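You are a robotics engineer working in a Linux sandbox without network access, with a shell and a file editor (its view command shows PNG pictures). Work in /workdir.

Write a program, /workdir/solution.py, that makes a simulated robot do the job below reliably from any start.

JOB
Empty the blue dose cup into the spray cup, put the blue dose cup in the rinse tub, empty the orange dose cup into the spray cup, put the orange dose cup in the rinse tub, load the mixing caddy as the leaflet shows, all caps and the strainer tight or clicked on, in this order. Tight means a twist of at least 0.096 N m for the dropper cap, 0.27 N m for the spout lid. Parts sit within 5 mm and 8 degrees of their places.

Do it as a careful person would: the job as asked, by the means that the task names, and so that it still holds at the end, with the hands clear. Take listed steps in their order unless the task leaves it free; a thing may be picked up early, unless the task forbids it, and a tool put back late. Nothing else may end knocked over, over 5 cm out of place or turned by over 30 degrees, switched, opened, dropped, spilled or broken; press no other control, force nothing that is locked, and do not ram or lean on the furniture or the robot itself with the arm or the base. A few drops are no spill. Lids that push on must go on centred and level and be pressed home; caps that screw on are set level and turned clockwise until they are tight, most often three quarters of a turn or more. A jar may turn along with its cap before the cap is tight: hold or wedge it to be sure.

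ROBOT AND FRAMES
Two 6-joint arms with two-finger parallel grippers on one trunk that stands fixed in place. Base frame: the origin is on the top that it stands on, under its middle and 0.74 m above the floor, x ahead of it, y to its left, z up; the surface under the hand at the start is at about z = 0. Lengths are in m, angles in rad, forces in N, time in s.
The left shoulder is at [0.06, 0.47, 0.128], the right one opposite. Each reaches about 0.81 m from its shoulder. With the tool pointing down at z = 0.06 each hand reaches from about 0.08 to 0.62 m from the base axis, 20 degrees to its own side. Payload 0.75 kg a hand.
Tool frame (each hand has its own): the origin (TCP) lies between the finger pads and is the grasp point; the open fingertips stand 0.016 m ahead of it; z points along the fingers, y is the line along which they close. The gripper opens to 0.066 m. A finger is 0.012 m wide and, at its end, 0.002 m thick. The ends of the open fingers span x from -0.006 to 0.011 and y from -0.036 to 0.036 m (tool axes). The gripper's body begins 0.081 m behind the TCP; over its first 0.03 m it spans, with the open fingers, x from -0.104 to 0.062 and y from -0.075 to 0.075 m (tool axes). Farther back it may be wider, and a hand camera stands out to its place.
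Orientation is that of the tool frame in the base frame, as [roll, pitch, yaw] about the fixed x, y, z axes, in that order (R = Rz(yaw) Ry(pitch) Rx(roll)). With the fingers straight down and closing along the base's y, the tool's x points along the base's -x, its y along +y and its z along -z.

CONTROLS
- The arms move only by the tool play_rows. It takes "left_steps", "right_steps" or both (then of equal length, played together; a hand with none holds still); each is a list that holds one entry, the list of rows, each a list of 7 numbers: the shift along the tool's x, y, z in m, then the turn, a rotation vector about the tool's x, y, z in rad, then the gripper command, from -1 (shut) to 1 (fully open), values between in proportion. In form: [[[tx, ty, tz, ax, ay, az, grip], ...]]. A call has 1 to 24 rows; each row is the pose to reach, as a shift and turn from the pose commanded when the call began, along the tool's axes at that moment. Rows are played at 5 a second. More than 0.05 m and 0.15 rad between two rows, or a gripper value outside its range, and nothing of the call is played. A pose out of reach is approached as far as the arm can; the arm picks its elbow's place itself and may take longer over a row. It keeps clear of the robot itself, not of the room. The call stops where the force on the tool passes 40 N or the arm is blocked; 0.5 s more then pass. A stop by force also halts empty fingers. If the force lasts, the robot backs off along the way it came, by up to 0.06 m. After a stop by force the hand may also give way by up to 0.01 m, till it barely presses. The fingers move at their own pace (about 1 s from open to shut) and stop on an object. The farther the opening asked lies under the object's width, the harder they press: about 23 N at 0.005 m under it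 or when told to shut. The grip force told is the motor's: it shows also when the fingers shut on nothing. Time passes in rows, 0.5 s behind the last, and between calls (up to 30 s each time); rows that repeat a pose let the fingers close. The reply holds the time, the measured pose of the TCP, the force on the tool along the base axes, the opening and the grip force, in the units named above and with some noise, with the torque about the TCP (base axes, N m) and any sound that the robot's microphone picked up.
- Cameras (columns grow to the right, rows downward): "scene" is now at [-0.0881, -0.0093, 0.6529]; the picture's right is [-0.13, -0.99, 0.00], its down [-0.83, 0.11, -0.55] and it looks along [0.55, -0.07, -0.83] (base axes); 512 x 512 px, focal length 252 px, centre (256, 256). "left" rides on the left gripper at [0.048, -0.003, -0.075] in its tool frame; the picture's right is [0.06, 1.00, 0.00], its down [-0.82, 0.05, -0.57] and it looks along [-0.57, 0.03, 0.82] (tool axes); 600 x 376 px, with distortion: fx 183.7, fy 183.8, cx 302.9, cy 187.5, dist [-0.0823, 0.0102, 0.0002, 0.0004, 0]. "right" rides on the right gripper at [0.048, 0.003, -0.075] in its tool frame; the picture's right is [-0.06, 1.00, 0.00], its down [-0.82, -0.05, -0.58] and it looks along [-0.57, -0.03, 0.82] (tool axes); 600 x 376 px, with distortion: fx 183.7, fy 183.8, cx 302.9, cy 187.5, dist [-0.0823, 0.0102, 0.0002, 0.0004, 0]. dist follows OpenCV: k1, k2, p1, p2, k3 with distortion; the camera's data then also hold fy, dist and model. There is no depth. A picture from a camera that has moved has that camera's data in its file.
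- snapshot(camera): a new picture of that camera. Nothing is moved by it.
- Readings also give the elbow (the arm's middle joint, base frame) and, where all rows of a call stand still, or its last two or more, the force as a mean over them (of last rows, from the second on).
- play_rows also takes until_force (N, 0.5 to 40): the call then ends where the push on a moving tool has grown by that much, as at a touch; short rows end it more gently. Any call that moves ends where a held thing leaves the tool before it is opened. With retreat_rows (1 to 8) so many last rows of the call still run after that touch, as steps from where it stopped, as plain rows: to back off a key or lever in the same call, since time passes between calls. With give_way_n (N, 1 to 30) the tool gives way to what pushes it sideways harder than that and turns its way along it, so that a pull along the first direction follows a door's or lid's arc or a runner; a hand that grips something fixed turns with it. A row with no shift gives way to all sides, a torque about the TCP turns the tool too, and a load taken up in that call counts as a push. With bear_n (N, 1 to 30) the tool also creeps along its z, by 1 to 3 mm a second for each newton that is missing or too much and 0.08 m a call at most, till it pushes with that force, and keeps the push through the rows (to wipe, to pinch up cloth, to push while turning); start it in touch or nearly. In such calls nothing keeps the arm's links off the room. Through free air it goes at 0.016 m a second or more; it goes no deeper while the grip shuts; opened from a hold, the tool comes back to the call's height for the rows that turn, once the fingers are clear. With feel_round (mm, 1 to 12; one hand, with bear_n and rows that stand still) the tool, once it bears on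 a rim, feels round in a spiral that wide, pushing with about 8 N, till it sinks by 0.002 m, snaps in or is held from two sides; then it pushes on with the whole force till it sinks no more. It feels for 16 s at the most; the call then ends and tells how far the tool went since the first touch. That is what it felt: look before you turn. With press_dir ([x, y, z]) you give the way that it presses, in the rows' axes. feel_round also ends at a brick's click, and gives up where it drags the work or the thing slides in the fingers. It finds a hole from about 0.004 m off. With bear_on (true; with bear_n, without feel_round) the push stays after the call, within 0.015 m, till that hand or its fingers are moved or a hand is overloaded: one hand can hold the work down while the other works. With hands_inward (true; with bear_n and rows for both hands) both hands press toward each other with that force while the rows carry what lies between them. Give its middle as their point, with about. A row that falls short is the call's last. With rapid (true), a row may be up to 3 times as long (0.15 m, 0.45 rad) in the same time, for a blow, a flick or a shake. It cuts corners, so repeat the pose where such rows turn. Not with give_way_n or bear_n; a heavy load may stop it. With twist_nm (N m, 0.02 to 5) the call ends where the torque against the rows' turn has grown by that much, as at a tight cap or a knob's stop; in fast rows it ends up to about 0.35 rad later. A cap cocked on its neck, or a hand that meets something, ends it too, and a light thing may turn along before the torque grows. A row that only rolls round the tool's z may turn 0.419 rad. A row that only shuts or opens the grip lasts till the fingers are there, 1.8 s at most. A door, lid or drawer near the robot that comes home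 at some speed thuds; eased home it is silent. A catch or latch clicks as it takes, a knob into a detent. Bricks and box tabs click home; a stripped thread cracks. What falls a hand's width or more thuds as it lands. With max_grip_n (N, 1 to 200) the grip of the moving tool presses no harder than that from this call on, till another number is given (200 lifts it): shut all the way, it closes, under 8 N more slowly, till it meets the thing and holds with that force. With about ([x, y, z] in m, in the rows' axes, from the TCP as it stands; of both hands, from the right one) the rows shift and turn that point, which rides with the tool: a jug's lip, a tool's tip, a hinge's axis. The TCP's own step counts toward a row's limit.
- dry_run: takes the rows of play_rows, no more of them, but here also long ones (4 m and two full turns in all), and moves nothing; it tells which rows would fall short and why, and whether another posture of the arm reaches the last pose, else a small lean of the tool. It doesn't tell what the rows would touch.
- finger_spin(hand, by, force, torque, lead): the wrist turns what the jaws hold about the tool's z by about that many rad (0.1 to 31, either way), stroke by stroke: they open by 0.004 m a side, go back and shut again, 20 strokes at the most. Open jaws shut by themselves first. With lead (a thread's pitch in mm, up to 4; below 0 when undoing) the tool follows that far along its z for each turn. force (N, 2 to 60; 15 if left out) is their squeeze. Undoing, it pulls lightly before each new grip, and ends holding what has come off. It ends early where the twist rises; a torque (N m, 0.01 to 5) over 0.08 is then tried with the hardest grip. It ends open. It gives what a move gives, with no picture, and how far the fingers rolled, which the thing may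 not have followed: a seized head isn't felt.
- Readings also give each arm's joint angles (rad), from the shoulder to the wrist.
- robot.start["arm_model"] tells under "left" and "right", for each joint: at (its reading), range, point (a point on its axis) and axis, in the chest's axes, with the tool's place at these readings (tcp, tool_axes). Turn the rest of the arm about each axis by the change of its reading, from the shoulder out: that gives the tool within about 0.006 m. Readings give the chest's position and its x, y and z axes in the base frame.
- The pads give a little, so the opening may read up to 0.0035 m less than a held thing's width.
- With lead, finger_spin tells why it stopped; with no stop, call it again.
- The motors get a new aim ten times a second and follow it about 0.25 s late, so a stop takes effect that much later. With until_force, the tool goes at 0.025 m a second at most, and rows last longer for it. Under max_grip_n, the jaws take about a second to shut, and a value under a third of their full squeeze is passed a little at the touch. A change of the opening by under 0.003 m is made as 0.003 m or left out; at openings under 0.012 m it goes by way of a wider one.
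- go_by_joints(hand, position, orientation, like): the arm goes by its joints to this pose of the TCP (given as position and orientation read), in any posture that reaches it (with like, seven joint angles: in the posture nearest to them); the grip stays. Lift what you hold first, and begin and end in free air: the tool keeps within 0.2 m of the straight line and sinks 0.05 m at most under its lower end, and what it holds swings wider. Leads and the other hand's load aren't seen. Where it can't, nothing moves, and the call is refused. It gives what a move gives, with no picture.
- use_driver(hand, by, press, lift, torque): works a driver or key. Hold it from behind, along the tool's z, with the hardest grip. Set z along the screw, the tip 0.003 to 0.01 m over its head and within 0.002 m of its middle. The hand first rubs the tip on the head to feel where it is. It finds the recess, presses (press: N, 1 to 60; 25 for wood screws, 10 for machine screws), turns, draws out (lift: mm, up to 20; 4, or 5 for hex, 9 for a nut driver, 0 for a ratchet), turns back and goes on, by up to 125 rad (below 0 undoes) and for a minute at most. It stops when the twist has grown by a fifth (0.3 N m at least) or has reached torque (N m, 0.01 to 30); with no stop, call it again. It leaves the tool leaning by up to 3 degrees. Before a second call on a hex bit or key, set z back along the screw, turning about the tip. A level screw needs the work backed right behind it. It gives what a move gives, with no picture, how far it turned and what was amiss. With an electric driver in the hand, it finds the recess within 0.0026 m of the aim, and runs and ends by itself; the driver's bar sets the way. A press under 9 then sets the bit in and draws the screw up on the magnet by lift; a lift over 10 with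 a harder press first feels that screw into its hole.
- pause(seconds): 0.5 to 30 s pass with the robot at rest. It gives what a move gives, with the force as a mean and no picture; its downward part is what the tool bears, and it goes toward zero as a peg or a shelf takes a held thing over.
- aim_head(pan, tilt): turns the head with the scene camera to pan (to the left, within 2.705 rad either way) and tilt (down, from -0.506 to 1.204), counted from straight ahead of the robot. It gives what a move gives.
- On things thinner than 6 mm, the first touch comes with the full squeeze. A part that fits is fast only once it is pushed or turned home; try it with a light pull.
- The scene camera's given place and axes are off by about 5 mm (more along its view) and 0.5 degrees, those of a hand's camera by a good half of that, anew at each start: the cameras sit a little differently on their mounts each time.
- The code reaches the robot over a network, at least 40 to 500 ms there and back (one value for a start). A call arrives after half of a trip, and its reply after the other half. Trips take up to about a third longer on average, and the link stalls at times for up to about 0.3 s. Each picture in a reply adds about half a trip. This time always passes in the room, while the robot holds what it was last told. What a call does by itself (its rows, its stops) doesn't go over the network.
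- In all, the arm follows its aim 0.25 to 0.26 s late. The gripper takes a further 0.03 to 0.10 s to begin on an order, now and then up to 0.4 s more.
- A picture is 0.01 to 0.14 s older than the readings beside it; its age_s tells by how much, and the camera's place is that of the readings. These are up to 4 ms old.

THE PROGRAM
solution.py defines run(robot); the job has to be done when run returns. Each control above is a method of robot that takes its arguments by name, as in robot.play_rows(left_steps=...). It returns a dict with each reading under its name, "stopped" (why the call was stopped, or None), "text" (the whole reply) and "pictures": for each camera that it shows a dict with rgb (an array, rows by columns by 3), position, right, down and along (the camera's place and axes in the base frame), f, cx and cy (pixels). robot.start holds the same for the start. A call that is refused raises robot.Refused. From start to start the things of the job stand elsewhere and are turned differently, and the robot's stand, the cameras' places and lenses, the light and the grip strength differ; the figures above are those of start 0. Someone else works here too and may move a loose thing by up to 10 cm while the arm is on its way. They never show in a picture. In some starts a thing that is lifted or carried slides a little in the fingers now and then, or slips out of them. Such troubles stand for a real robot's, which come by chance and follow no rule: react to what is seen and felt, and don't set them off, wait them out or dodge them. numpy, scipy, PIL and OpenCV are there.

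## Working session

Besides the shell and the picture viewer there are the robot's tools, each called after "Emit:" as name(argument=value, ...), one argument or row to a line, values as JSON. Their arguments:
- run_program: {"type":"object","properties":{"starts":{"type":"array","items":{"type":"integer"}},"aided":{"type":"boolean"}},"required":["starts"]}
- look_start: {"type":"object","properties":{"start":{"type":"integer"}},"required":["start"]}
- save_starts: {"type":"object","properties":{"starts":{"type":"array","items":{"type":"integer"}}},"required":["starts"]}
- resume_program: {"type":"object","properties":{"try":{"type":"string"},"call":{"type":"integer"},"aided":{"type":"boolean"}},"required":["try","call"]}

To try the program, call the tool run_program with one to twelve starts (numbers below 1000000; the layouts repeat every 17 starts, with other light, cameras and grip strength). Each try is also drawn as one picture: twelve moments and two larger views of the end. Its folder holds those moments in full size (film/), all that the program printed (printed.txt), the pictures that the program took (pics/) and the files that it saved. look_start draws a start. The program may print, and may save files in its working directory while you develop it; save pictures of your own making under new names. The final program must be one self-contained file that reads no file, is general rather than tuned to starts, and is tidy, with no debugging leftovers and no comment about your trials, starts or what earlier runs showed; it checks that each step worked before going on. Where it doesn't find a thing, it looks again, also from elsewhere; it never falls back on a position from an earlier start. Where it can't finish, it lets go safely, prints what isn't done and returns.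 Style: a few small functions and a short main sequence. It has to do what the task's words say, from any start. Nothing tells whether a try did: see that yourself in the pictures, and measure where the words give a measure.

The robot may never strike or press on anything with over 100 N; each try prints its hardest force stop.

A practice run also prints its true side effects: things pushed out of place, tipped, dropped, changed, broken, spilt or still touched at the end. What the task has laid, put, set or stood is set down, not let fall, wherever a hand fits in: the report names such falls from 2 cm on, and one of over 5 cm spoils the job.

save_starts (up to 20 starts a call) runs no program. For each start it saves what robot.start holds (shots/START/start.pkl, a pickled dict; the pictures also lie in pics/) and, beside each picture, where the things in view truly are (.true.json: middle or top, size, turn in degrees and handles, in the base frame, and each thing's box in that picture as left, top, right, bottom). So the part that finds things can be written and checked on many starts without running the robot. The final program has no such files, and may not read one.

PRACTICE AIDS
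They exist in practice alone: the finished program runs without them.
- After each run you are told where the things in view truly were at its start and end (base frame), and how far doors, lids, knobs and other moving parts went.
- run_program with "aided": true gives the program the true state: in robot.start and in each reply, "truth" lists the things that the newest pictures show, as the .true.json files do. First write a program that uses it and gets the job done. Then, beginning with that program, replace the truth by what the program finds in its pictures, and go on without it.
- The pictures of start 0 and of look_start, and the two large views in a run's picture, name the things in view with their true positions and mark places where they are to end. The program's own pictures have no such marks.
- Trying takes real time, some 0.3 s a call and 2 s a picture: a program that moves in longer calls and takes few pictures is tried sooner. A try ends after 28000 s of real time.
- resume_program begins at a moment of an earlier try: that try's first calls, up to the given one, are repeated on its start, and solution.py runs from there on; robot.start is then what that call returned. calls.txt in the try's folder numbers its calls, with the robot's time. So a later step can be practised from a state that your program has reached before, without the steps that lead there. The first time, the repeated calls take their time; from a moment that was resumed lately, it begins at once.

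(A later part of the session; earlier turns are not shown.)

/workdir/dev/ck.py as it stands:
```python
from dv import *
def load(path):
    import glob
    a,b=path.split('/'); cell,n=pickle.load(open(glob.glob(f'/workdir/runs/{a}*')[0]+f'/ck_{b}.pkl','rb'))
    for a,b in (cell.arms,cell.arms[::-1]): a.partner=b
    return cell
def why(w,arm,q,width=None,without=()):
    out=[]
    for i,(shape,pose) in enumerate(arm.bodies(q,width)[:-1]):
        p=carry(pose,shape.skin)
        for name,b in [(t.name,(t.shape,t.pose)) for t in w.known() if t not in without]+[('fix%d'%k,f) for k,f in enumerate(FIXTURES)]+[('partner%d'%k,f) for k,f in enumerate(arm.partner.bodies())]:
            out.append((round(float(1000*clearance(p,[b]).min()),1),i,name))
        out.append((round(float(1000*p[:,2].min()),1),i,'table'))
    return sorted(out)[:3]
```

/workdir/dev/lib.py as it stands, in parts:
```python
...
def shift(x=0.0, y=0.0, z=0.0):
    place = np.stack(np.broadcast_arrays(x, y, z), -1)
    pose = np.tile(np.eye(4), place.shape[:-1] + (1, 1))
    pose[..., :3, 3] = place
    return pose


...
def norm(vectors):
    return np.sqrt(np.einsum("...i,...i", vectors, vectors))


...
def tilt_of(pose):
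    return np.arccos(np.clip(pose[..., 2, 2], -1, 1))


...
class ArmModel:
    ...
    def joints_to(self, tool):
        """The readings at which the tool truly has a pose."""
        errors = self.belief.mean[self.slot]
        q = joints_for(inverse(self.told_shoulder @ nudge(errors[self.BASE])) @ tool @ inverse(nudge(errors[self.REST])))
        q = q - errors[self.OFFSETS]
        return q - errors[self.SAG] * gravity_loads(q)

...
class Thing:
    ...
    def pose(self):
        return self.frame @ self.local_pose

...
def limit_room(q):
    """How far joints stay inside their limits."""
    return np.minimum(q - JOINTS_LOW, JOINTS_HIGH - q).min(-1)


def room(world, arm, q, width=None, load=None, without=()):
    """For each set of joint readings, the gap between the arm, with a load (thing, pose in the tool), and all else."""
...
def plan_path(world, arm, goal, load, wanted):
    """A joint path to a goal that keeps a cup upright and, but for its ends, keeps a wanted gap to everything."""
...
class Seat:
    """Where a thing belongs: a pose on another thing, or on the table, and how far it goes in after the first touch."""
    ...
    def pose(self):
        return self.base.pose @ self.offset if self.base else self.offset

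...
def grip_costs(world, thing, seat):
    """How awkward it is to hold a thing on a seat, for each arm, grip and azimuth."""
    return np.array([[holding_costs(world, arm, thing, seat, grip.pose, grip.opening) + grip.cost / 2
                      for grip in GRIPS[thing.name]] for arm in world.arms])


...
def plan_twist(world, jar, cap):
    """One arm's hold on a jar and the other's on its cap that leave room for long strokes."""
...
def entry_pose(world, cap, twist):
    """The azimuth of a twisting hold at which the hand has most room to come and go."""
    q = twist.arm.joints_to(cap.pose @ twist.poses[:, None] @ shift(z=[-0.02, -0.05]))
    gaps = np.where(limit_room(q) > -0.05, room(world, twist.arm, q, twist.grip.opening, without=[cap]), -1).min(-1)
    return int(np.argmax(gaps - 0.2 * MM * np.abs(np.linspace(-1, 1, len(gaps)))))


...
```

```bash
cd /workdir/runs; for s in 2 7 15; do echo == $s; grep -E "STEP|TROUBLE|GIVING|STOPPED|reconsidered|plan_twist|make_room" 035_start$s/out.txt | cut -c1-170 | awk '!(/plan_twist/ && p==1){print} {p=/plan_twist/}' | head -70; done
```

```text
== 2
[  57]       reconsidered gloss [ 0.354 -0.221  0.008] 0 -> [ 0.354 -0.221  0.008] 0
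[  61]       reconsidered reducer [ 0.538 -0.209  0.   ] 0 -> [ 0.537 -0.209  0.   ] 0
[  69]       reconsidered black cap [ 0.461 -0.027 -0.   ] 0 -> [ 0.461 -0.027 -0.   ] 0
[  74]       reconsidered spout lid [0.15  0.006 0.   ] 0 -> [0.15  0.006 0.   ] 0
[  94] STEP 0 empty the blue dose cup real 195
[  95] make_room  spray cup function
[ 119] STEP 1 put the blue dose cup in the rinse tub real 288
[ 129] STEP 2 empty the orange dose cup real 311
[ 129] make_room  spray cup function
[ 151] STEP 3 put the orange dose cup in the rinse tub real 389
[ 161] STEP 4 stand the reducer in the caddy real 411
[ 194] STEP 5 stand the gloss in the caddy real 475
[ 226] STEP 6 stand the paint in the caddy real 531
[ 257] STEP 7 screw the orange cap on the reducer real 587
[ 257] make_room  reducer function
[ 257]   plan_twist (4.279,hold(right,grip(w51,l-80),1),hold(left,grip(w29,l20),15))
[ 368]   STOPPED stopped in row 16 (left hand): the torque grew by the amount asked; the commanded pose is now the measured one
[ 377]   STOPPED stopped in row 3 (left hand): the torque grew by the amount asked; the commanded pose is now the measured one
[ 393] STEP 8 have the capped reducer in the caddy real 882
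[ 393] STEP 9 screw the blue cap on the gloss real 882
[ 393] make_room  gloss function
[ 393]   plan_twist (3.369,hold(right,grip(w42,l-70),1),hold(left,grip(w27,l10),11))
[ 492]   STOPPED stopped in row 14 (left hand): the torque grew by the amount asked; the commanded pose is now the measured one
[ 502]   STOPPED stopped in row 8 (left hand): the torque grew by the amount asked; the commanded pose is now the measured one
[ 517] STEP 10 have the capped gloss in the caddy real 1137
[ 517] STEP 11 screw the black cap on the paint real 1137
[ 517] make_room  paint function
[ 517]   plan_twist (3.607,hold(right,grip(w36,l-80),1),hold(left,grip(w25,l-20),15))
[ 595] STEP 12 have the capped paint in the caddy real 1285
[ 595] STEP 13 stand the spray cup in the caddy real 1285
[ 632] STEP 14 screw the spout lid on real 1351
[ 632] make_room  spray cup function
[ 632]   plan_twist (1.524,hold(left,grip(w52,l-70),1),hold(right,grip(w60,l-0),7))
[ 683]     TROUBLE no clear way for the right arm
[ 693]   plan_twist (1.246,hold(right,grip(w52,l-70),1),hold(left,grip(w60,l-10),7))
[ 742]   TROUBLE the spout lid does not get tight
[ 747]   plan_twist (1.167,hold(right,grip(w52,l-70),1),hold(left,grip(w60,l-10),7))
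[ 798]   TROUBLE the spout lid does not get tight
[ 804]   plan_twist (0.9766,hold(right,grip(w52,l-80),1),hold(left,grip(w60,l-10),7))
[ 849]   TROUBLE the spout lid does not get tight
[ 859]   plan_twist (0.6592,hold(right,grip(w52,l-70),1),hold(left,grip(w60,l-10),6))
[ 906] STEP 15 click the strainer in real 1895
[ 906]   TROUBLE neither hand can take the strainer anywhere
[ 916]   TROUBLE neither hand can take the strainer anywhere
[ 926]   TROUBLE neither hand can take the strainer anywhere
[ 936]   TROUBLE neither hand can take the strainer anywhere
[ 946]   TROUBLE neither hand can take the strainer anywhere
[ 956]   TROUBLE neither hand can take the strainer anywhere
[ 956] GIVING UP neither hand can take the strainer anywhere
== 7
[  80]       reconsidered spout lid [0.047 0.171 0.   ] 0 -> [0.047 0.171 0.   ] 0
[  96] STEP 0 empty the blue dose cup real 182
[ 102] make_room  spray cup function
[ 123] STEP 1 put the blue dose cup in the rinse tub real 260
[ 132] STEP 2 empty the orange dose cup real 275
[ 132] make_room  spray cup function
[ 158] STEP 3 put the orange dose cup in the rinse tub real 346
[ 174] STEP 4 stand the reducer in the caddy real 385
[ 207] STEP 5 stand the gloss in the caddy real 437
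[ 239] STEP 6 stand the paint in the caddy real 493
[ 270] STEP 7 screw the orange cap on the reducer real 539
[ 270] make_room  reducer function
[ 270]   plan_twist (4.29,hold(right,grip(w51,l70),1),hold(left,grip(w29,l-0),15))
[ 348]   STOPPED stopped in row 4 (left hand): the held thing left the tool; the commanded pose is now the measured one
[ 351]   TROUBLE the orange cap is not where it was
[ 385]   TROUBLE the orange cap is nowhere to be seen
[ 409]   TROUBLE the orange cap is nowhere to be seen
[ 433]   TROUBLE the orange cap is nowhere to be seen
[ 457]   TROUBLE the orange cap is nowhere to be seen
[ 481]   TROUBLE the orange cap is nowhere to be seen
[ 481] GIVING UP the orange cap is nowhere to be seen
== 15
[  56]       reconsidered gloss [ 0.335 -0.278  0.008] 0 -> [ 0.335 -0.278  0.008] 0
[  93] STEP 0 empty the blue dose cup real 184
[  94] make_room  spray cup function
[ 120] STEP 1 put the blue dose cup in the rinse tub real 273
[ 136] STEP 2 empty the orange dose cup real 309
[ 136] make_room  spray cup function
[ 160] STEP 3 put the orange dose cup in the rinse tub real 393
[ 175] STEP 4 stand the reducer in the caddy real 426
[ 223] STEP 5 stand the gloss in the caddy real 508
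[ 271] STEP 6 stand the paint in the caddy real 582
[ 306] STEP 7 screw the orange cap on the reducer real 641
[ 306] make_room  reducer function
[ 306]   plan_twist (4.236,hold(right,grip(w51,l-80),1),hold(left,grip(w29,l-0),16))
[ 414]   STOPPED stopped in row 6 (left hand): the torque grew by the amount asked; the commanded pose is now the measured one
[ 422]   STOPPED stopped in row 4 (left hand): the torque grew by the amount asked; the commanded pose is now the measured one
[ 438] STEP 8 have the capped reducer in the caddy real 912
[ 470] STEP 9 screw the blue cap on the gloss real 960
[ 470] make_room  gloss function
[ 470]   plan_twist (1.897,hold(left,grip(w42,l-70),1),hold(right,grip(w27,l45),8))
[ 518]     TROUBLE no clear way for the right arm
[ 529]   plan_twist (2.329,hold(left,grip(w42,l70),1),hold(right,grip(w27,l-0),10))
[ 539]     TROUBLE no clear way for the right arm
[ 550]   plan_twist (2.254,hold(left,grip(w42,l70),1),hold(right,grip(w27,l-0),10))
[ 558]     TROUBLE no clear way for the right arm
[ 569]   plan_twist (1.643,hold(left,grip(w42,l-80),1),hold(right,grip(w27,l-0),9))
[ 579]     TROUBLE no clear way for the right arm
[ 590]   plan_twist (1.549,hold(left,grip(w42,l60),1),hold(right,grip(w27,l-0),7))
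[ 599]     TROUBLE no clear way for the right arm
[ 610]   plan_twist (1.544,hold(left,grip(w42,l60),1),hold(right,grip(w27,l-0),7))
[ 617]     TROUBLE no clear way for the right arm
[ 617] GIVING UP no clear way for the right arm
```

View /workdir/runs/035_start2/film.png

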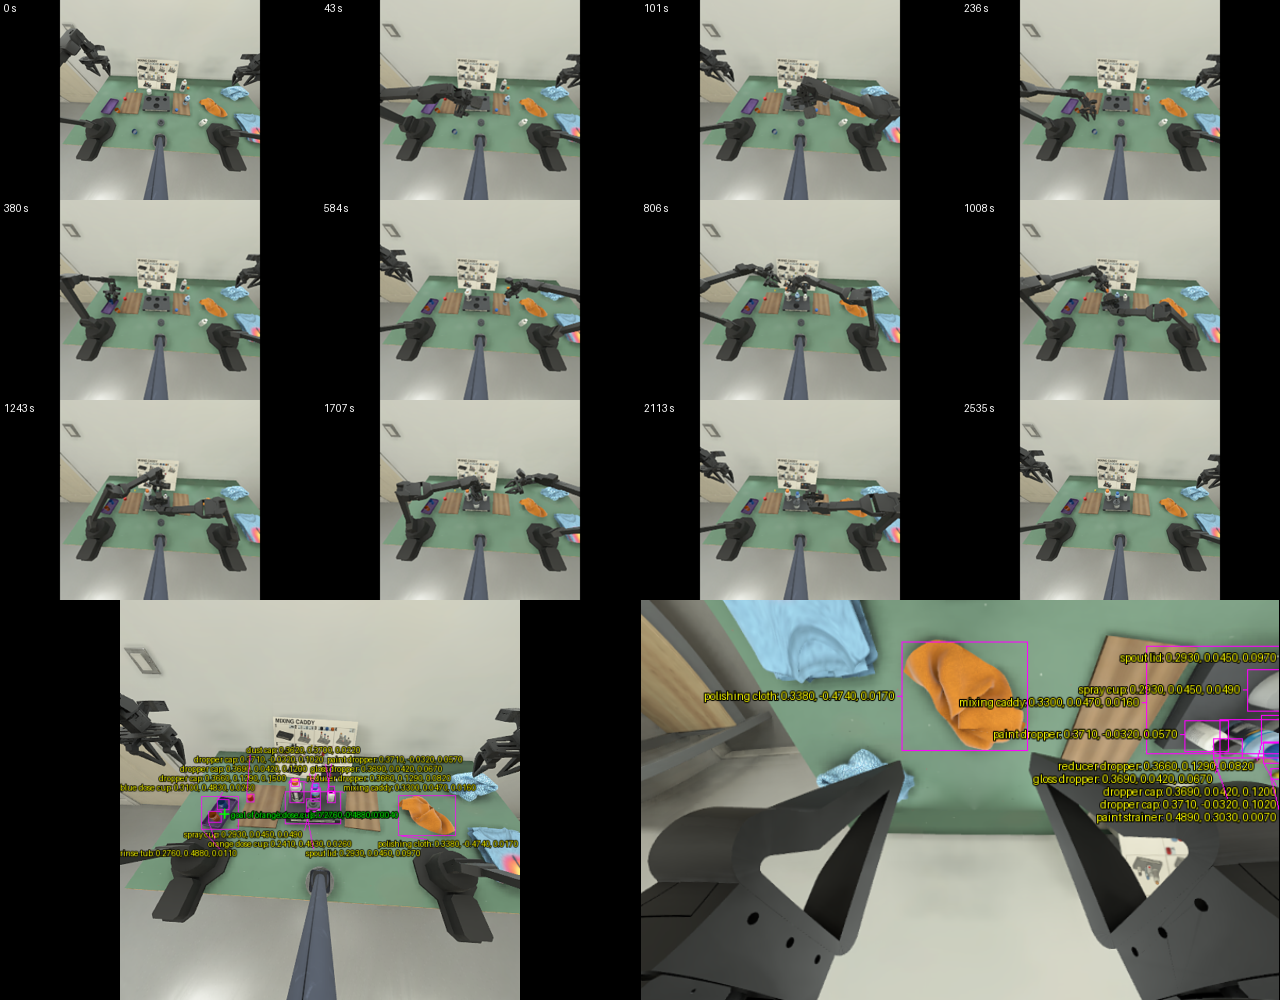

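```bash
cd /workdir/runs; sed -n '/STEP 14/,/STEP 15/p' 035_start2/out.txt | grep -vE "fingers|settle" | cut -c1-250 | head -120
```

```text
[ 632] STEP 14 screw the spout lid on real 1351
[ 632] make_room  spray cup function
[ 632]   plan_twist (1.524,hold(left,grip(w52,l-70),1),hold(right,grip(w60,l-0),7))
[ 632] pick  spout lid hold(left,grip(w20,l-0),1)
[ 632]   approach  spout lid hold(left,grip(w20,l-0),1)
[ 635]     look left dtool [ 1.2 -1.1  0.2] spo_lid:81
[ 639]     look left dtool [ 0.9 -1.4 -0.1] cap_glo:35 spo_lid:82
[ 645]   look left dtool [ 0.4 -1.3  0.5] cap_glo:19 spo_lid:79
[ 645] set_down  spout lid seat(spray cup,[0.296 0.056 0.085])
[ 647]   look left dtool [ 1.3 -1.1  0.6] spo_lid:77
[ 655]   look right dtool [ 1.3 -1.4 -0.8] cap_pai:46 spo_lid:85
[ 655]   lower spout lid seat(spray cup,[0.296 0.056 0.085])
[ 661]    -> True
[ 661] let_go  spout lid spray cup
[ 665]   look left dtool [ 1.4 -1.   0.7] cap_glo:33 spo_lid:86
[ 668] screw_on  spray cup spout lid
[ 668]   plan_twist (1.525,hold(left,grip(w52,l-70),1),hold(right,grip(w60,l-0),7))
[ 668]   approach  spray cup hold(left,grip(w52,l-70),1)
[ 671]     look left dtool [ 1.5  0.7 -0.8] bot_boa:14 spr_cup:92(1.0,0.0) spo_lid:84(1.1,0.1)
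[ 676]     look left dtool [ 2.   0.1 -0.7] cap_glo:26 spr_cup:98
[ 683]   approach  spout lid hold(right,grip(w60,l-0),1)
[ 683]     TROUBLE no clear way for the right arm
[ 683] recover  keep_load=1
[ 688] find  bottle board
[ 688]   inspect  bottle board
[ 690]     look right dtool [-0.6 -0.3  0. ] spr_cup:91(1.2,0.3)
[ 692]     look right dtool [ 1.   0.2 -0.3] 
[ 692]    -> bool
[ 693] screw_on  spray cup spout lid
[ 693]   plan_twist (1.246,hold(right,grip(w52,l-70),1),hold(left,grip(w60,l-10),7))
[ 693]   approach  spray cup hold(right,grip(w52,l-70),1)
[ 696]     look right dtool [ 0.  -0.8 -0.2] bot_boa:14 cap_glo:40 spr_cup:90
[ 700]     look right dtool [ 0.3 -0.5 -0.1] caddy:41 cap_glo:0 spr_cup:95
[ 704]   approach  spout lid hold(left,grip(w60,l-10),1)
[ 707]     look left dtool [-0.7 -0.1  0.7] spo_lid:90
[ 712]     look left dtool [-0.3 -0.2  0.4] cap_pai:49 spo_lid:90
[ 721]   stroke 6 grip(w60,l-10) resisted True cap z 84.4 ([0.291, 0.045, 0.101], -41.0, 0, [0.083, 0.118]) ([0.291, 0.045, 0.05], 152.0, 0, [0.008, 0.091])
[ 722]   look left dtool [-0.   0.4  1. ] spo_lid:88
[ 728]   stroke 3 grip(w60,l-10) resisted True cap z 84.0 ([0.291, 0.045, 0.101], -71.0, 0, [0.084, 0.118]) ([0.291, 0.045, 0.05], 152.0, 0, [0.009, 0.091])
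[ 729]   look left dtool [-0.5  0.1  0.9] spr_cup:65(1.1,0.7) spo_lid:89
[ 734]   look left dtool [-0.4 -0.2  0.5] spo_lid:88
[ 740]   look right dtool [ 0.2 -0.3  0.2] caddy:48 bot_boa:6 cap_glo:21 spr_cup:88(1.2,0.1) spo_lid:69
[ 742]   TROUBLE the spout lid does not get tight
[ 742] recover  keep_load=2
[ 742] find  bottle board
[ 742]   inspect  bottle board
[ 744]     look right dtool [-0.5  0.1  0. ] 
[ 746]     look right dtool [-1.   0.   0.2] 
[ 746]    -> bool
[ 747] screw_on  spray cup spout lid
[ 747]   plan_twist (1.167,hold(right,grip(w52,l-70),1),hold(left,grip(w60,l-10),7))
[ 747]   approach  spray cup hold(right,grip(w52,l-70),1)
[ 750]     look right dtool [ 0.5 -0.7 -0.5] bot_boa:25 cap_glo:43 spr_cup:90
[ 753]     look right dtool [ 0.5 -0.2  0.2] caddy:49 cap_glo:13 spr_cup:90
[ 756]   approach  spout lid hold(left,grip(w60,l-10),1)
[ 759]     look left dtool [-0.3 -0.   0.6] spo_lid:88
[ 766]     look left dtool [-0.3 -0.2  1. ] spo_lid:91
[ 777]   stroke 6 grip(w60,l-10) resisted True cap z 83.3 ([0.291, 0.045, 0.1], -130.0, 1, [0.082, 0.117]) ([0.291, 0.045, 0.05], 152.0, 1, [0.008, 0.091])
[ 778]   look left dtool [-0.4  0.4  0.9] spo_lid:85
[ 784]   stroke 3 grip(w60,l-10) resisted True cap z 83.0 ([0.291, 0.045, 0.099], -160.0, 1, [0.082, 0.117]) ([0.291, 0.045, 0.05], 152.0, 1, [0.008, 0.091])
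[ 785]   look left dtool [-0.7  0.   0.5] spo_lid:91
[ 790]   look left dtool [-0.4 -0.2  0.6] spo_lid:89
[ 796]   look right dtool [ 0.1 -0.5  0.1] caddy:44 cap_glo:19 spr_cup:98 spo_lid:69
[ 798]   TROUBLE the spout lid does not get tight
[ 798] recover  keep_load=0
[ 798] find  capped gloss
[ 798]   inspect  capped gloss
[ 800]     look left dtool [ 1.  -1.2 -0. ] 
[ 802]     look left dtool [-1.3 -0.4  0.4] 
[ 802]    -> bool
[ 804] screw_on  spray cup spout lid
[ 804]   plan_twist (0.9766,hold(right,grip(w52,l-80),1),hold(left,grip(w60,l-10),7))
[ 804]   approach  spray cup hold(right,grip(w52,l-80),1)
[ 807]     look right dtool [ 0.4 -0.3 -0.3] cup_boa:47 rin_tub:48 cap_glo:41 spr_cup:100 dus_cap:0
[ 811]     look right dtool [ 0.5 -0.5 -0. ] spr_cup:86
[ 813]   approach  spout lid hold(left,grip(w60,l-10),1)
[ 816]     look left dtool [-0.3 -0.1  1.1] spo_lid:91
[ 820]     look left dtool [-0.8 -0.1  0.7] spo_lid:85
[ 828]   stroke 6 grip(w60,l-10) resisted True cap z 82.2 ([0.292, 0.045, 0.099], 140.0, 0, [0.082, 0.116]) ([0.292, 0.045, 0.05], 151.0, 0, [0.009, 0.092])
[ 829]   look left dtool [-0.5  0.4  0.6] cap_red:49 spo_lid:90
[ 835]   stroke 3 grip(w60,l-10) resisted True cap z 82.7 ([0.292, 0.044, 0.099], 111.0, 0, [0.082, 0.116]) ([0.292, 0.045, 0.05], 151.0, 0, [0.009, 0.092])
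[ 836]   look left dtool [-0.6 -0.5  0.4] cap_pai:49 spo_lid:88
[ 841]   look left dtool [-0.5 -0.1  0.8] spo_lid:86
[ 847]   look right dtool [ 0.6 -0.3 -0.2] spr_cup:87(1.1,0.5) spo_lid:88
[ 849]   TROUBLE the spout lid does not get tight
[ 849] recover  keep_load=1
[ 849] find  spray cup
[ 849]   inspect  spray cup
[ 851]     look left dtool [ 2.3 -0.1  0.2] spo_lid:84(1.7,0.4)
[ 854]     look left dtool [-1.   1.3  0.7] 
[ 854]    -> bool
[ 854] find  dust cap
[ 854]   inspect  dust cap
[ 856]     look left dtool [1.5 1.4 1.1] 
[ 858]     look left dtool [ 2.1 -1.5  0.9] 
[ 858]    -> bool
[ 859] screw_on  spray cup spout lid
[ 859]   plan_twist (0.6592,hold(right,grip(w52,l-70),1),hold(left,grip(w60,l-10),6))
[ 859]   approach  spray cup hold(right,grip(w52,l-70),1)
[ 862]     look right dtool [ 0.5 -0.5 -0.2] spr_cup:89
[ 865]     look right dtool [ 0.6 -0.7 -0.1] spr_cup:89
[ 869]   approach  spout lid hold(left,grip(w60,l-10),1)
[ 872]     look left dtool [-0.7 -0.9  0.4] spo_lid:88
[ 874]     look left dtool [-0.3 -0.6  0.5] spo_lid:86
[ 885]   stroke 5 grip(w60,l-10) resisted True cap z 81.2 ([0.293, 0.045, 0.098], 61.0, 0, [0.081, 0.116]) ([0.293, 0.045, 0.05], 151.0, 0, [0.009, 0.091])
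[ 886]   look left dtool [-0.1  0.4  0.6] cap_red:40 spo_lid:91
[ 892]   stroke 3 grip(w60,l-10) resisted True cap z 81.8 ([0.293, 0.045, 0.098], 32.0, 0, [0.081, 0.116]) ([0.293, 0.045, 0.051], 150.0, 0, [0.01, 0.092])
[ 893]   look left dtool [-0.5 -0.2  0.8] cap_pai:43 spo_lid:86
[ 898]   look left dtool [-0.2 -1.2  1.5] spo_lid:86
[ 904]   look right dtool [ 0.6 -0.4 -0.3] spr_cup:95(1.1,0.5) spo_lid:76(1.4,0.4)
[ 906] CHECKPOINT 15 call 906
[ 906] STEP 15 click the strainer in real 1895
```

```bash
cd /workdir/runs; cat ../dev/d2.py; for s in 2 7 15; do echo == $s; grep -E "stroke|STOPPED" 035_start$s/out.txt | cut -c1-200; done
```

```text
from dv import *
import glob
log=pickle.load(open(glob.glob(f'/workdir/runs/{sys.argv[1]}*')[0]+'/log.pkl','rb')); n0=int(sys.argv[2])
for i,(n,k,r) in enumerate(log):
    if n!='play_rows' or not int(sys.argv[3])<=i+n0<=int(sys.argv[4]): continue
    side='left' if 'left_steps' in k else 'right'; rows=np.array(k[side+'_steps'][0])
    print(i+n0,side[0],len(rows),'rot',rows[-1,3:6].round(2),'| R F',r['right_contact_force'],'T',r['right_ft_torque'],r['right_width'],'| L F',r['left_contact_force'],'T',r['left_ft_torque'],r['left_width'],np.round(r['left_position'],4))
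== 2
[ 343]   stroke 14 grip(w29,l20) resisted False cap z 146.3 ([0.368, 0.13, 0.154], -124.0, 0, [0.144, 0.163]) ([0.368, 0.13, 0.082], -178.0, 0, [0.008, 0.156])
[ 352]   stroke 14 grip(w29,l20) resisted False cap z 145.1 ([0.367, 0.131, 0.153], 97.0, 0, [0.143, 0.162]) ([0.367, 0.131, 0.082], -179.0, 0, [0.008, 0.157])
[ 361]   stroke 14 grip(w29,l20) resisted False cap z 144.0 ([0.367, 0.131, 0.151], -43.0, 0, [0.142, 0.161]) ([0.367, 0.131, 0.082], -179.0, 0, [0.008, 0.156])
[ 368]   STOPPED stopped in row 16 (left hand): the torque grew by the amount asked; the commanded pose is now the measured one
[ 371]   stroke 14 grip(w29,l20) resisted True cap z 142.8 ([0.366, 0.131, 0.15], -164.0, 0, [0.141, 0.16]) ([0.366, 0.131, 0.082], -179.0, 0, [0.008, 0.156])
[ 377]   STOPPED stopped in row 3 (left hand): the torque grew by the amount asked; the commanded pose is now the measured one
[ 380]   stroke 3 grip(w29,l20) resisted True cap z 141.9 ([0.366, 0.131, 0.15], -164.0, 0, [0.141, 0.16]) ([0.366, 0.131, 0.082], -180.0, 0, [0.008, 0.156])
[ 455]   stroke 10 grip(w27,l10) resisted False cap z 115.9 ([0.368, 0.043, 0.124], 99.0, 1, [0.114, 0.134]) ([0.368, 0.043, 0.067], -67.0, 1, [0.008, 0.126])
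[ 463]   stroke 10 grip(w27,l10) resisted False cap z 115.3 ([0.368, 0.043, 0.123], -1.0, 0, [0.113, 0.133]) ([0.367, 0.043, 0.067], -67.0, 0, [0.008, 0.126])
[ 471]   stroke 10 grip(w27,l10) resisted False cap z 114.4 ([0.368, 0.042, 0.123], -101.0, 0, [0.114, 0.133]) ([0.368, 0.043, 0.068], -67.0, 0, [0.009, 0.127])
[ 479]   stroke 10 grip(w27,l10) resisted False cap z 114.3 ([0.368, 0.042, 0.122], 159.0, 1, [0.112, 0.132]) ([0.368, 0.042, 0.068], -67.0, 1, [0.009, 0.127])
[ 487]   stroke 10 grip(w27,l10) resisted False cap z 113.4 ([0.368, 0.042, 0.121], 60.0, 1, [0.111, 0.13]) ([0.368, 0.042, 0.067], -67.0, 1, [0.008, 0.127])
[ 492]   STOPPED stopped in row 14 (left hand): the torque grew by the amount asked; the commanded pose is now the measured one
[ 494]   stroke 10 grip(w27,l10) resisted True cap z 112.2 ([0.368, 0.042, 0.121], 18.0, 0, [0.111, 0.13]) ([0.368, 0.042, 0.068], -67.0, 0, [0.008, 0.127])
[ 502]   STOPPED stopped in row 8 (left hand): the torque grew by the amount asked; the commanded pose is now the measured one
[ 504]   stroke 3 grip(w27,l10) resisted True cap z 111.8 ([0.368, 0.042, 0.12], 19.0, 1, [0.111, 0.13]) ([0.368, 0.042, 0.067], -67.0, 1, [0.008, 0.127])
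[ 574]   stroke 12 grip(w25,l-20) resisted True cap z 93.8 ([0.37, -0.033, 0.103], 48.0, 1, [0.094, 0.113]) ([0.37, -0.033, 0.057], 126.0, 1, [0.009, 0.106])
[ 582]   stroke 3 grip(w25,l-20) resisted True cap z 93.8 ([0.37, -0.033, 0.103], 17.0, 1, [0.093, 0.113]) ([0.37, -0.032, 0.058], 126.0, 1, [0.009, 0.107])
[ 721]   stroke 6 grip(w60,l-10) resisted True cap z 84.4 ([0.291, 0.045, 0.101], -41.0, 0, [0.083, 0.118]) ([0.291, 0.045, 0.05], 152.0, 0, [0.008, 0.091])
[ 728]   stroke 3 grip(w60,l-10) resisted True cap z 84.0 ([0.291, 0.045, 0.101], -71.0, 0, [0.084, 0.118]) ([0.291, 0.045, 0.05], 152.0, 0, [0.009, 0.091])
[ 777]   stroke 6 grip(w60,l-10) resisted True cap z 83.3 ([0.291, 0.045, 0.1], -130.0, 1, [0.082, 0.117]) ([0.291, 0.045, 0.05], 152.0, 1, [0.008, 0.091])
[ 784]   stroke 3 grip(w60,l-10) resisted True cap z 83.0 ([0.291, 0.045, 0.099], -160.0, 1, [0.082, 0.117]) ([0.291, 0.045, 0.05], 152.0, 1, [0.008, 0.091])
[ 828]   stroke 6 grip(w60,l-10) resisted True cap z 82.2 ([0.292, 0.045, 0.099], 140.0, 0, [0.082, 0.116]) ([0.292, 0.045, 0.05], 151.0, 0, [0.009, 0.092])
[ 835]   stroke 3 grip(w60,l-10) resisted True cap z 82.7 ([0.292, 0.044, 0.099], 111.0, 0, [0.082, 0.116]) ([0.292, 0.045, 0.05], 151.0, 0, [0.009, 0.092])
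[ 885]   stroke 5 grip(w60,l-10) resisted True cap z 81.2 ([0.293, 0.045, 0.098], 61.0, 0, [0.081, 0.116]) ([0.293, 0.045, 0.05], 151.0, 0, [0.009, 0.091])
[ 892]   stroke 3 grip(w60,l-10) resisted True cap z 81.8 ([0.293, 0.045, 0.098], 32.0, 0, [0.081, 0.116]) ([0.293, 0.045, 0.051], 150.0, 0, [0.01, 0.092])
== 7
[ 322]   stroke 15 grip(w29,l-0) resisted False cap z 146.6 ([0.373, 0.079, 0.156], -101.0, 0, [0.146, 0.165]) ([0.373, 0.079, 0.084], 70.0, 0, [0.01, 0.159])
[ 331]   stroke 15 grip(w29,l-0) resisted False cap z 147.0 ([0.373, 0.079, 0.154], 110.0, 0, [0.145, 0.164]) ([0.373, 0.079, 0.084], 70.0, 0, [0.01, 0.158])
[ 340]   stroke 15 grip(w29,l-0) resisted False cap z 145.8 ([0.373, 0.079, 0.152], -40.0, 0, [0.143, 0.162]) ([0.373, 0.079, 0.084], 70.0, 0, [0.009, 0.158])
[ 348]   STOPPED stopped in row 4 (left hand): the held thing left the tool; the commanded pose is now the measured one
[ 350]   stroke 15 grip(w29,l-0) resisted False cap z 143.7 ([0.387, 0.071, 0.152], -134.0, 7, [0.14, 0.163]) ([0.38, 0.075, 0.084], 67.0, 7, [0.007, 0.161])
== 15
[ 386]   stroke 15 grip(w29,l-0) resisted False cap z 146.8 ([0.377, 0.082, 0.154], 1.0, 1, [0.144, 0.164]) ([0.376, 0.082, 0.083], 98.0, 1, [0.008, 0.157])
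[ 396]   stroke 15 grip(w29,l-0) resisted False cap z 145.4 ([0.378, 0.082, 0.155], -148.0, 2, [0.145, 0.165]) ([0.375, 0.082, 0.085], 98.0, 2, [0.01, 0.16])
[ 405]   stroke 15 grip(w29,l-0) resisted False cap z 146.3 ([0.38, 0.082, 0.155], 62.0, 3, [0.144, 0.165]) ([0.376, 0.082, 0.086], 98.0, 3, [0.011, 0.162])
[ 414]   STOPPED stopped in row 6 (left hand): the torque grew by the amount asked; the commanded pose is now the measured one
[ 417]   stroke 15 grip(w29,l-0) resisted True cap z 146.3 ([0.38, 0.082, 0.153], -26.0, 3, [0.142, 0.163]) ([0.376, 0.082, 0.085], 99.0, 3, [0.009, 0.16])
[ 422]   STOPPED stopped in row 4 (left hand): the torque grew by the amount asked; the commanded pose is now the measured one
[ 425]   stroke 3 grip(w29,l-0) resisted True cap z 144.2 ([0.381, 0.082, 0.153], -28.0, 3, [0.143, 0.164]) ([0.377, 0.081, 0.086], 99.0, 3, [0.01, 0.161])
```

```bash
cd /workdir/dev; export OMP_NUM_THREADS=1; sed -n '/^\[ 340\]/,/^\[ 386\]/p' ../runs/035_start7/out.txt | cut -c1-220; python3 d2.py 035_start7 0 340 351; cat > s1.py <<'E'
from dv import *
import glob
log=pickle.load(open(glob.glob(f'/workdir/runs/{sys.argv[1]}*')[0]+'/log.pkl','rb'))
for i,(n,k,r) in enumerate(log):
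    if n!='play_rows' or 'twist_nm' not in k: continue
    side='left' if 'left_steps' in k else 'right'; rows=np.array(k[side+'_steps'][0]); p=log[i-1][2]
    def T(r): return Rotation.from_euler('xyz',r[side+'_orientation']).as_matrix()
    other='left' if side=='right' else 'right'
    print(i,side[0],len(rows),'rot',round(norm(rows[-1,3:6]),3),'got',round(Rotation.from_matrix(T(p).T@T(r)).magnitude(),3),'Tz before',(T(p).T@p[side+'_ft_torque']).round(2),'after',(T(r).T@r[side+'_ft_torque']).round(2),'baseZ',r[side+'_ft_torque'][2],'other',r[other+'_ft_torque'][2],r[side+'_width'],r[other+'_width'],'STOP' if r['stopped'] else '')
E
python3 s1.py 035_start2
```

```text
[ 340]   fingers left (0.0393) -> 0.0389 0.0 moved [-0.   0.1  0.1]
[ 340]   stroke 15 grip(w29,l-0) resisted False cap z 145.8 ([0.373, 0.079, 0.152], -40.0, 0, [0.143, 0.162]) ([0.373, 0.079, 0.084], 70.0, 0, [0.009, 0.158])
[ 341]   look left dtool [ 0.6 -1.   0.2] ora_cap:80(1.5,0.3)
[ 344]   settle left calls 1 err [ 0.4  0.1 -1.4] [1. 5. 1.]
[ 345]   fingers left (0,200) -> 0.0278 24.4 moved [-0.2 -0.6 -0.1]
[ 348]   STOPPED stopped in row 4 (left hand): the held thing left the tool; the commanded pose is now the measured one
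[ 348]   TEXT stopped in row 4 (left hand): the held thing left the tool; the commanded pose is now the measured one
[ 350]   fingers left (0.0393) -> 0.0391 0.1 moved [0.1 0.1 0.1]
[ 350]   stroke 15 grip(w29,l-0) resisted False cap z 143.7 ([0.387, 0.071, 0.152], -134.0, 7, [0.14, 0.163]) ([0.38, 0.075, 0.084], 67.0, 7, [0.007, 0.161])
[ 351]   look left dtool [ 0.4 -1.4  0. ] caddy:72(1.4,0.0) reduc:31 ora_cap:75(13.5,0.8)
[ 351]   TROUBLE the orange cap is not where it was
[ 351] recover  keep_load=1
[ 353]   fingers left (0.0531) -> 0.0529 0.0 moved [-0.  -0.4 -0.4]
[ 356]   fingers right (0.0644) -> 0.0644 0.0 moved [1.5 2.5 4.5]
[ 361] find  reducer
[ 361]   inspect  reducer
[ 363]     look left dtool [ 1.4  0.3 -0. ] gloss:39 ora_cap:0
[ 365]     look left dtool [-0.1 -1.4  0.3] ora_cap:18 dus_cap:17
[ 365]    -> bool
[ 365] find  orange cap
[ 365]   inspect  orange cap
[ 367]     look left dtool [ 0.1 -1.2  0.1] ora_cap:16
[ 369]     look left dtool [ 0.8 -0.4  0.3] gloss:45 ora_cap:1
[ 369]    -> bool
[ 373]   look left dtool [1.3 0.1 0.2] ora_cap:1
[ 375]   look left dtool [-0.5 -1.4 -0.6] ora_cap:7
[ 378]   look left dtool [-0.1  1.9  0.6] ora_cap:4 dus_cap:68(12.6,0.0)
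[ 380]   look left dtool [ 0.4  0.9 -0.4] ora_cap:1 dus_cap:65(1.8,0.1)
[ 380]   inspect  orange cap
[ 382]     look left dtool [0.  0.5 0.9] ora_cap:1 dus_cap:66(1.4,0.1)
[ 384]     look left dtool [ 0.2 -0.   1.4] ora_cap:5
[ 384]    -> bool
[ 385]   TROUBLE the orange cap is nowhere to be seen
[ 385] recover  keep_load=2
[ 385] find  reducer
[ 385]   inspect  reducer
[ 387]     look left dtool [2.  0.5 0.2] gloss:38 ora_cap:1
[ 389]     look left dtool [ 0.3 -1.5  0.3] ora_cap:17 dus_cap:41
[ 389]    -> bool
[ 389] find  orange cap
[ 389]   inspect  orange cap
[ 391]     look left dtool [ 0.2 -1.2  0. ] ora_cap:17
[ 393]     look left dtool [1.  0.2 0.1] gloss:20 ora_cap:0
[ 393]    -> bool
[ 397]   look left dtool [1.2 0.1 0.3] ora_cap:5
[ 399]   look left dtool [-0.5 -1.6 -0.3] ora_cap:7
[ 402]   look left dtool [-0.3  1.8  0.6] ora_cap:7
[ 404]   look left dtool [ 0.2  1.1 -0.6] ora_cap:1
[ 404]   inspect  orange cap
[ 406]     look left dtool [-0.1  0.7  1. ] ora_cap:10
[ 408]     look left dtool [ 0.1 -0.   1.3] ora_cap:8
[ 408]    -> bool
[ 409]   TROUBLE the orange cap is nowhere to be seen
[ 409] recover  keep_load=0
[ 409] find  reducer
[ 409]   inspect  reducer
[ 411]     look left dtool [1.8 0.3 0.3] gloss:36 ora_cap:1
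[ 413]     look left dtool [ 0.3 -1.4  0.3] ora_cap:15 dus_cap:35
[ 413]    -> bool
[ 413] find  orange cap
[ 413]   inspect  orange cap
[ 415]     look left dtool [ 0.1 -1.1  0. ] ora_cap:14
[ 417]     look left dtool [1.4 0.1 0.1] gloss:47 ora_cap:3
[ 417]    -> bool
[ 421]   look left dtool [ 1.4  0.4 -0. ] ora_cap:3
[ 423]   look left dtool [-0.5 -1.6 -0.1] ora_cap:10
[ 426]   look left dtool [-0.2  1.9  0.3] ora_cap:3
[ 428]   look left dtool [ 0.4  1.  -0.6] ora_cap:6
[ 428]   inspect  orange cap
[ 430]     look left dtool [0.  0.1 1.1] ora_cap:4
[ 432]     look left dtool [-0.  -0.2  1.1] ora_cap:5
[ 432]    -> bool
[ 433]   TROUBLE the orange cap is nowhere to be seen
[ 433] recover  keep_load=1
[ 433] find  reducer
[ 433]   inspect  reducer
[ 435]     look left dtool [2.1 0.4 0.5] gloss:30 ora_cap:0
[ 437]     look left dtool [ 0.5 -1.4  0.7] ora_cap:15 dus_cap:39
[ 437]    -> bool
[ 437] find  orange cap
[ 437]   inspect  orange cap
[ 439]     look left dtool [ 0.2 -1.   0.1] ora_cap:11
[ 441]     look left dtool [ 1.2 -0.2  0.6] gloss:45 ora_cap:1
[ 441]    -> bool
[ 445]   look left dtool [1.3 0.2 0.2] ora_cap:4
[ 447]   look left dtool [-0.2 -1.5 -0.1] ora_cap:5
[ 450]   look left dtool [-0.2  1.6  0.6] ora_cap:3
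[ 452]   look left dtool [ 0.3  1.  -0.6] ora_cap:3
[ 452]   inspect  orange cap
[ 454]     look left dtool [-0.1  0.4  0.7] ora_cap:4
[ 456]     look left dtool [-0.   0.1  1.1] ora_cap:5
[ 456]    -> bool
[ 457]   TROUBLE the orange cap is nowhere to be seen
[ 457] recover  keep_load=2
[ 457] find  reducer
[ 457]   inspect  reducer
[ 459]     look left dtool [2.2 0.4 0.3] gloss:38 ora_cap:1
[ 461]     look left dtool [ 0.5 -1.6  0.4] ora_cap:18 dus_cap:34
[ 461]    -> bool
[ 461] find  orange cap
[ 461]   inspect  orange cap
[ 463]     look left dtool [ 0.4 -1.3 -0.1] ora_cap:16
[ 465]     look left dtool [1.2 0.3 0.2] gloss:47 ora_cap:0
[ 465]    -> bool
[ 469]   look left dtool [1.3 0.1 0.3] ora_cap:1
[ 471]   look left dtool [-0.4 -1.2 -0.2] ora_cap:7
[ 474]   look left dtool [-0.2  1.6  0.5] ora_cap:3
[ 476]   look left dtool [ 0.1  1.2 -0.4] ora_cap:3
[ 476]   inspect  orange cap
[ 478]     look left dtool [0.1 0.6 1. ] ora_cap:1
[ 480]     look left dtool [ 0.  -0.2  1. ] ora_cap:6
[ 480]    -> bool
[ 481]   TROUBLE the orange cap is nowhere to be seen
[ 481] GIVING UP the orange cap is nowhere to be seen
[ 481] recover  False
[ 481] CHECKPOINT end call 481
340 l 4 rot [0. 0. 0.] | R F [-0.3, 0.6, -0.9] T [-0.04, -0.02, -0.03] 0.0504 | L F [0.8, 0.4, 0.5] T [0.02, 0.07, -0.03] 0.0389 [0.3734 0.0813 0.1623]
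342 l 24 rot [-0.01  0.01 -2.01] | R F [-0.1, 0.5, -2.5] T [-0.05, -0.03, -0.05] 0.0504 | L F [-4.0, 3.4, -1.1] T [0.08, -0.07, -0.04] 0.0389 [0.3725 0.0789 0.1597]
343 l 10 rot [ 0.01  0.01 -0.6 ] | R F [0.9, 0.6, -1.2] T [-0.05, -0.02, 0.0] 0.0504 | L F [-4.6, 6.4, -4.8] T [-0.2, -0.11, 0.0] 0.0389 [0.3729 0.0806 0.1593]
344 l 4 rot [0. 0. 0.] | R F [-0.4, 0.5, -2.2] T [-0.01, -0.02, 0.0] 0.0504 | L F [-1.4, 0.8, -2.2] T [-0.04, -0.12, 0.0] 0.0389 [0.3727 0.0797 0.1642]
345 l 4 rot [0. 0. 0.] | R F [0.0, -0.1, -1.9] T [0.04, 0.03, 0.03] 0.0504 | L F [1.1, -1.4, -0.1] T [0.08, -0.02, -0.03] 0.0278 [0.3732 0.0801 0.1643]
346 l 24 rot [-0.02 -0.01  1.4 ] | R F [-0.4, 0.6, -0.7] T [-0.04, 0.11, -0.17] 0.0504 | L F [-5.9, 6.9, -0.7] T [-0.21, -0.07, 0.16] 0.0278 [0.3733 0.0796 0.1628]
347 l 24 rot [ 0.01 -0.02  1.22] | R F [2.3, -1.6, -1.3] T [0.52, 0.06, 0.0] 0.0504 | L F [2.5, -0.7, 5.3] T [0.13, 0.04, 0.07] 0.0207 [0.3721 0.084  0.1635]
348 l 4 rot [-0.01  0.   -0.  ] | R F [1.3, 0.8, 0.2] T [0.01, -0.08, -0.1] 0.0504 | L F [3.8, -5.0, 2.9] T [-0.02, 0.08, 0.02] 0.0 [0.3728 0.0869 0.164 ]
350 l 4 rot [0. 0. 0.] | R F [-0.6, -0.1, 0.2] T [-0.01, -0.13, 0.0] 0.0504 | L F [-0.8, 1.3, 0.0] T [-0.08, 0.05, -0.05] 0.0391 [0.3725 0.0872 0.1627]
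340 l 24 rot 1.392 got 1.38 Tz before [ 0.02 -0.12  0.03] after [ 0.14 -0.2  -0.09] baseZ 0.12 other -0.02 0.028 0.05 
341 l 21 rot 1.033 got 1.041 Tz before [ 0.14 -0.2  -0.09] after [-0.12  0.23 -0.08] baseZ 0.05 other 0.04 0.028 0.05 
349 l 24 rot 1.393 got 1.385 Tz before [ 0.1   0.14 -0.01] after [ 0.29 -0.21 -0.02] baseZ 0.1 other -0.06 0.028 0.05 
350 l 21 rot 1.033 got 1.039 Tz before [ 0.29 -0.21 -0.02] after [-0.1   0.09 -0.05] baseZ 0.01 other 0.06 0.028 0.05 
358 l 24 rot 1.392 got 1.38 Tz before [-0.07 -0.18  0.04] after [ 0.17 -0.03 -0.05] baseZ 0.1 other -0.02 0.028 0.05 
359 l 21 rot 1.034 got 1.041 Tz before [ 0.17 -0.03 -0.05] after [-0.19  0.24 -0.04] baseZ -0.01 other 0.08 0.028 0.05 
367 l 24 rot 1.394 got 1.383 Tz before [ 0.19  0.18 -0.04] after [ 0.42 -0.06  0.01] baseZ 0.12 other -0.1 0.028 0.05 
368 l 21 rot 1.034 got 0.839 Tz before [ 0.42 -0.06  0.01] after [-0.13  0.17  0.16] baseZ -0.18 other 0.33 0.028 0.05 STOP
377 l 12 rot 0.521 got 0.033 Tz before [ 0.1   0.12 -0.01] after [-0.38 -0.08  0.17] baseZ -0.27 other 0.35 0.028 0.05 STOP
452 l 24 rot 1.389 got 1.378 Tz before [ 0.08  0.05 -0.04] after [ 0.04  0.04 -0.04] baseZ 0.05 other -0.14 0.026 0.0404 
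453 l 9 rot 0.341 got 0.348 Tz before [ 0.04  0.04 -0.04] after [-0.19 -0.26  0.  ] baseZ -0.05 other 0.06 0.026 0.0404 
460 l 24 rot 1.391 got 1.383 Tz before [ 0.14  0.05 -0.  ] after [ 0.24 -0.07 -0.03] baseZ 0.06 other 0.01 0.0264 0.0404 
461 l 9 rot 0.341 got 0.35 Tz before [ 0.24 -0.07 -0.03] after [-0.15  0.   -0.07] baseZ 0.04 other -0.09 0.0264 0.0404 
468 l 24 rot 1.39 got 1.383 Tz before [-0.23 -0.16 -0.02] after [ 0.01 -0.18 -0.04] baseZ 0.03 other -0.11 0.0264 0.0404 
469 l 9 rot 0.341 got 0.346 Tz before [ 0.01 -0.18 -0.04] after [-0.04 -0.17 -0.06] baseZ 0.04 other -0.04 0.0264 0.0404 
476 l 24 rot 1.391 got 1.382 Tz before [-0.24 -0.16 -0.02] after [ 0.16 -0.15 -0.03] baseZ 0.04 other 0.01 0.026 0.0404 
477 l 9 rot 0.341 got 0.349 Tz before [ 0.16 -0.15 -0.03] after [0.06 0.31 0.08] baseZ -0.05 other 0.0 0.026 0.0404 
484 l 24 rot 1.391 got 1.379 Tz before [-0.23 -0.1  -0.01] after [ 0.28 -0.16 -0.03] baseZ 0.06 other 0.04 0.0256 0.0404 
485 l 9 rot 0.34 got 0.351 Tz before [ 0.28 -0.16 -0.03] after [0.14 0.31 0.04] baseZ 0.0 other 0.13 0.0256 0.0404 
492 l 24 rot 1.393 got 0.751 Tz before [-0.23 -0.19 -0.01] after [-0.49  0.19  0.1 ] baseZ -0.14 other -0.14 0.0256 0.0404 STOP
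502 l 12 rot 0.521 got 0.35 Tz before [ 0.08  0.09 -0.06] after [-0.49  0.08  0.18] baseZ -0.23 other -0.05 0.026 0.0404 STOP
571 l 24 rot 1.402 got 1.387 Tz before [-0.12  0.08  0.05] after [-0.09 -0.3  -0.01] baseZ 0.02 other 0.02 0.024 0.034 
572 l 15 rot 0.683 got 0.692 Tz before [-0.09 -0.3  -0.01] after [-0.03 -0.28 -0.03] baseZ 0.03 other 0.09 0.024 0.0336 
580 l 12 rot 0.527 got 0.528 Tz before [-0.15  0.1  -0.  ] after [-0.04  0.31  0.04] baseZ -0.01 other 0.13 0.024 0.0336 
719 l 21 rot 1.041 got 1.036 Tz before [-0.09  0.1   0.01] after [-0.13  0.23 -0.07] baseZ 0.07 other 0.08 0.0576 0.0512 
726 l 12 rot 0.52 got 0.518 Tz before [-0.19  0.09 -0.01] after [ 0.24 -0.02 -0.02] baseZ -0.01 other -0.03 0.058 0.0512 
775 l 21 rot 1.042 got 1.041 Tz before [-0.22  0.03  0.01] after [-0.1   0.24 -0.11] baseZ 0.11 other -0.12 0.0584 0.0512 
782 l 12 rot 0.52 got 0.517 Tz before [-0.17  0.07 -0.02] after [ 0.37  0.03 -0.02] baseZ -0.03 other -0.06 0.0584 0.0512 
826 l 21 rot 1.041 got 1.032 Tz before [0.08 0.27 0.01] after [ 0.11  0.   -0.11] baseZ 0.09 other -0.04 0.058 0.0504 
833 l 12 rot 0.521 got 0.515 Tz before [ 0.01  0.19 -0.01] after [ 0.35 -0.1  -0.08] baseZ 0.04 other -0.1 0.0584 0.0504 
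883 l 18 rot 0.868 got 0.865 Tz before [-0.12 -0.21 -0.01] after [-0.34  0.07 -0.06] baseZ 0.1 other 0.09 0.0584 0.0512 
890 l 12 rot 0.522 got 0.499 Tz before [ 0.18 -0.   -0.02] after [-0.02 -0.01 -0.24] baseZ 0.24 other -0.14 0.0584 0.0512 
```

```bash
cd /workdir/dev; export OMP_NUM_THREADS=1; cat > t1.py <<'E'
from ck import *
c=load('035_start15/end'); w=c.world; jar,cap=w['gloss'],w['blue cap']
print(jar.pose[:3,3],cap.pose[:3,3],[a.q for a in c.arms])
for whim in 0,:
    w.whim=whim
    sc,hold,tw=plan_twist(w,jar,cap); print(sc,hold.arm.name,tw.arm.name,len(tw.poses))
    hold.arm.q=hold.arm.joints_to(jar.pose@hold.poses); hold.arm.width=hold.grip.width; print('holder',hold.arm.q)
    tw.arm.width=tw.grip.opening
    q = tw.arm.joints_to(cap.pose @ tw.poses[:, None] @ shift(z=[0,-0.02, -0.05]))
    print(limit_room(q).round(2).T); print((1000*room(w,tw.arm,q,tw.grip.opening,without=[cap])).round(1).T)
    e=entry_pose(w,cap,tw); print(e,q[e]); print(why(w,tw.arm,q[e,2]))
    for wanted in .02,.007: print(plan_path(w,tw.arm,q[e,2],None,wanted))
c=load('035_start2/15'); w=c.world; s=w['strainer']; print(s.pose)
tc=grip_costs(w,s,Seat(None,s.pose)); print(tc.min(-1).round(1))
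arm=c.arms[0]
for g in GRIPS['strainer']:
    q=arm.joints_to(s.pose@AZIMUTHS@g.pose); ok=(limit_room(q)>0)&(tilt_of(s.pose@AZIMUTHS@g.pose)>100*DEG)
    if ok.any():
        r=room(w,arm,q[ok],g.opening,without=[s]); print(ok.sum(),(1000*r.max()).round(1),why(w,arm,q[ok][r.argmax()],g.opening,[s]))
E
python3 t1.py
```

```text
[ 0.3749 -0.003   0.0084] [ 0.3753 -0.0034  0.115 ] [array([-0.0048, -0.4499,  1.651 ,  0.0048,  1.9005,  0.0024]), array([ 0.0132, -0.4518,  1.6456,  0.0038,  1.9078,  0.0009])]
2.118544823378012 left right 9
holder [-1.3243  0.6959  1.4438  1.4004  1.1943  1.0125]
[[ 0.05  0.05  0.05  0.05  0.05  0.05  0.05  0.05  0.05]
 [-0.15 -0.15 -0.15 -0.15 -0.15 -0.15 -0.14 -0.14 -0.14]
 [-0.29 -0.29 -0.29 -0.29 -0.29 -0.29 -0.29 -0.29 -0.29]]
[[ 8.2  8.2  8.2  8.2  8.2  8.2  8.5  8.4  8.4]
 [13.3 15.  15.1 15.1 15.1 15.1 15.1 15.1 13.3]
 [18.7 19.9 22.8 27.  30.3 28.5 22.8 20.  18.9]]
4 [[ 0.9809  0.8521  0.5479 -0.0154  1.7439 -2.189 ]
 [ 0.9817  0.9175  0.3526 -0.0161  1.8736 -2.1913]
 [ 0.9829  0.9413  0.2128 -0.0172  1.9894 -2.193 ]]
[(30.3, 2, 'partner7'), (31.0, 2, 'blue cap'), (33.6, 0, 'blue cap')]
None
None
[[ 0.1666  0.1452  0.9753  0.4828]
 [-0.0209  0.9894 -0.1438  0.3161]
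 [-0.9858  0.0036  0.1679  0.0058]
 [ 0.      0.      0.      1.    ]]
[[inf inf inf inf inf inf inf inf inf inf inf]
 [inf inf inf inf inf inf inf inf inf inf inf]]
4 -7.8 [(-7.8, 2, 'table'), (9.2, 4, 'table'), (10.9, 3, 'table')]
7 -12.7 [(-8.0, 0, 'table'), (-7.7, 6, 'leaflet'), (-7.1, 4, 'table')]
9 -5.5 [(-5.5, 2, 'table'), (9.7, 0, 'table'), (18.6, 7, 'leaflet')]
12 -4.6 [(-4.6, 0, 'table'), (0.9, 6, 'leaflet'), (5.1, 5, 'leaflet')]
11 -21.8 [(-16.8, 6, 'table'), (-11.5, 5, 'table'), (-2.8, 6, 'cup board')]
12 -5.0 [(-0.0, 2, 'table'), (0.0, 7, 'cup board'), (0.1, 0, 'table')]
16 0.3 [(0.3, 2, 'table'), (4.8, 2, 'cup board'), (6.5, 0, 'table')]
16 0.3 [(0.3, 0, 'table'), (4.8, 0, 'cup board'), (6.5, 2, 'table')]
```

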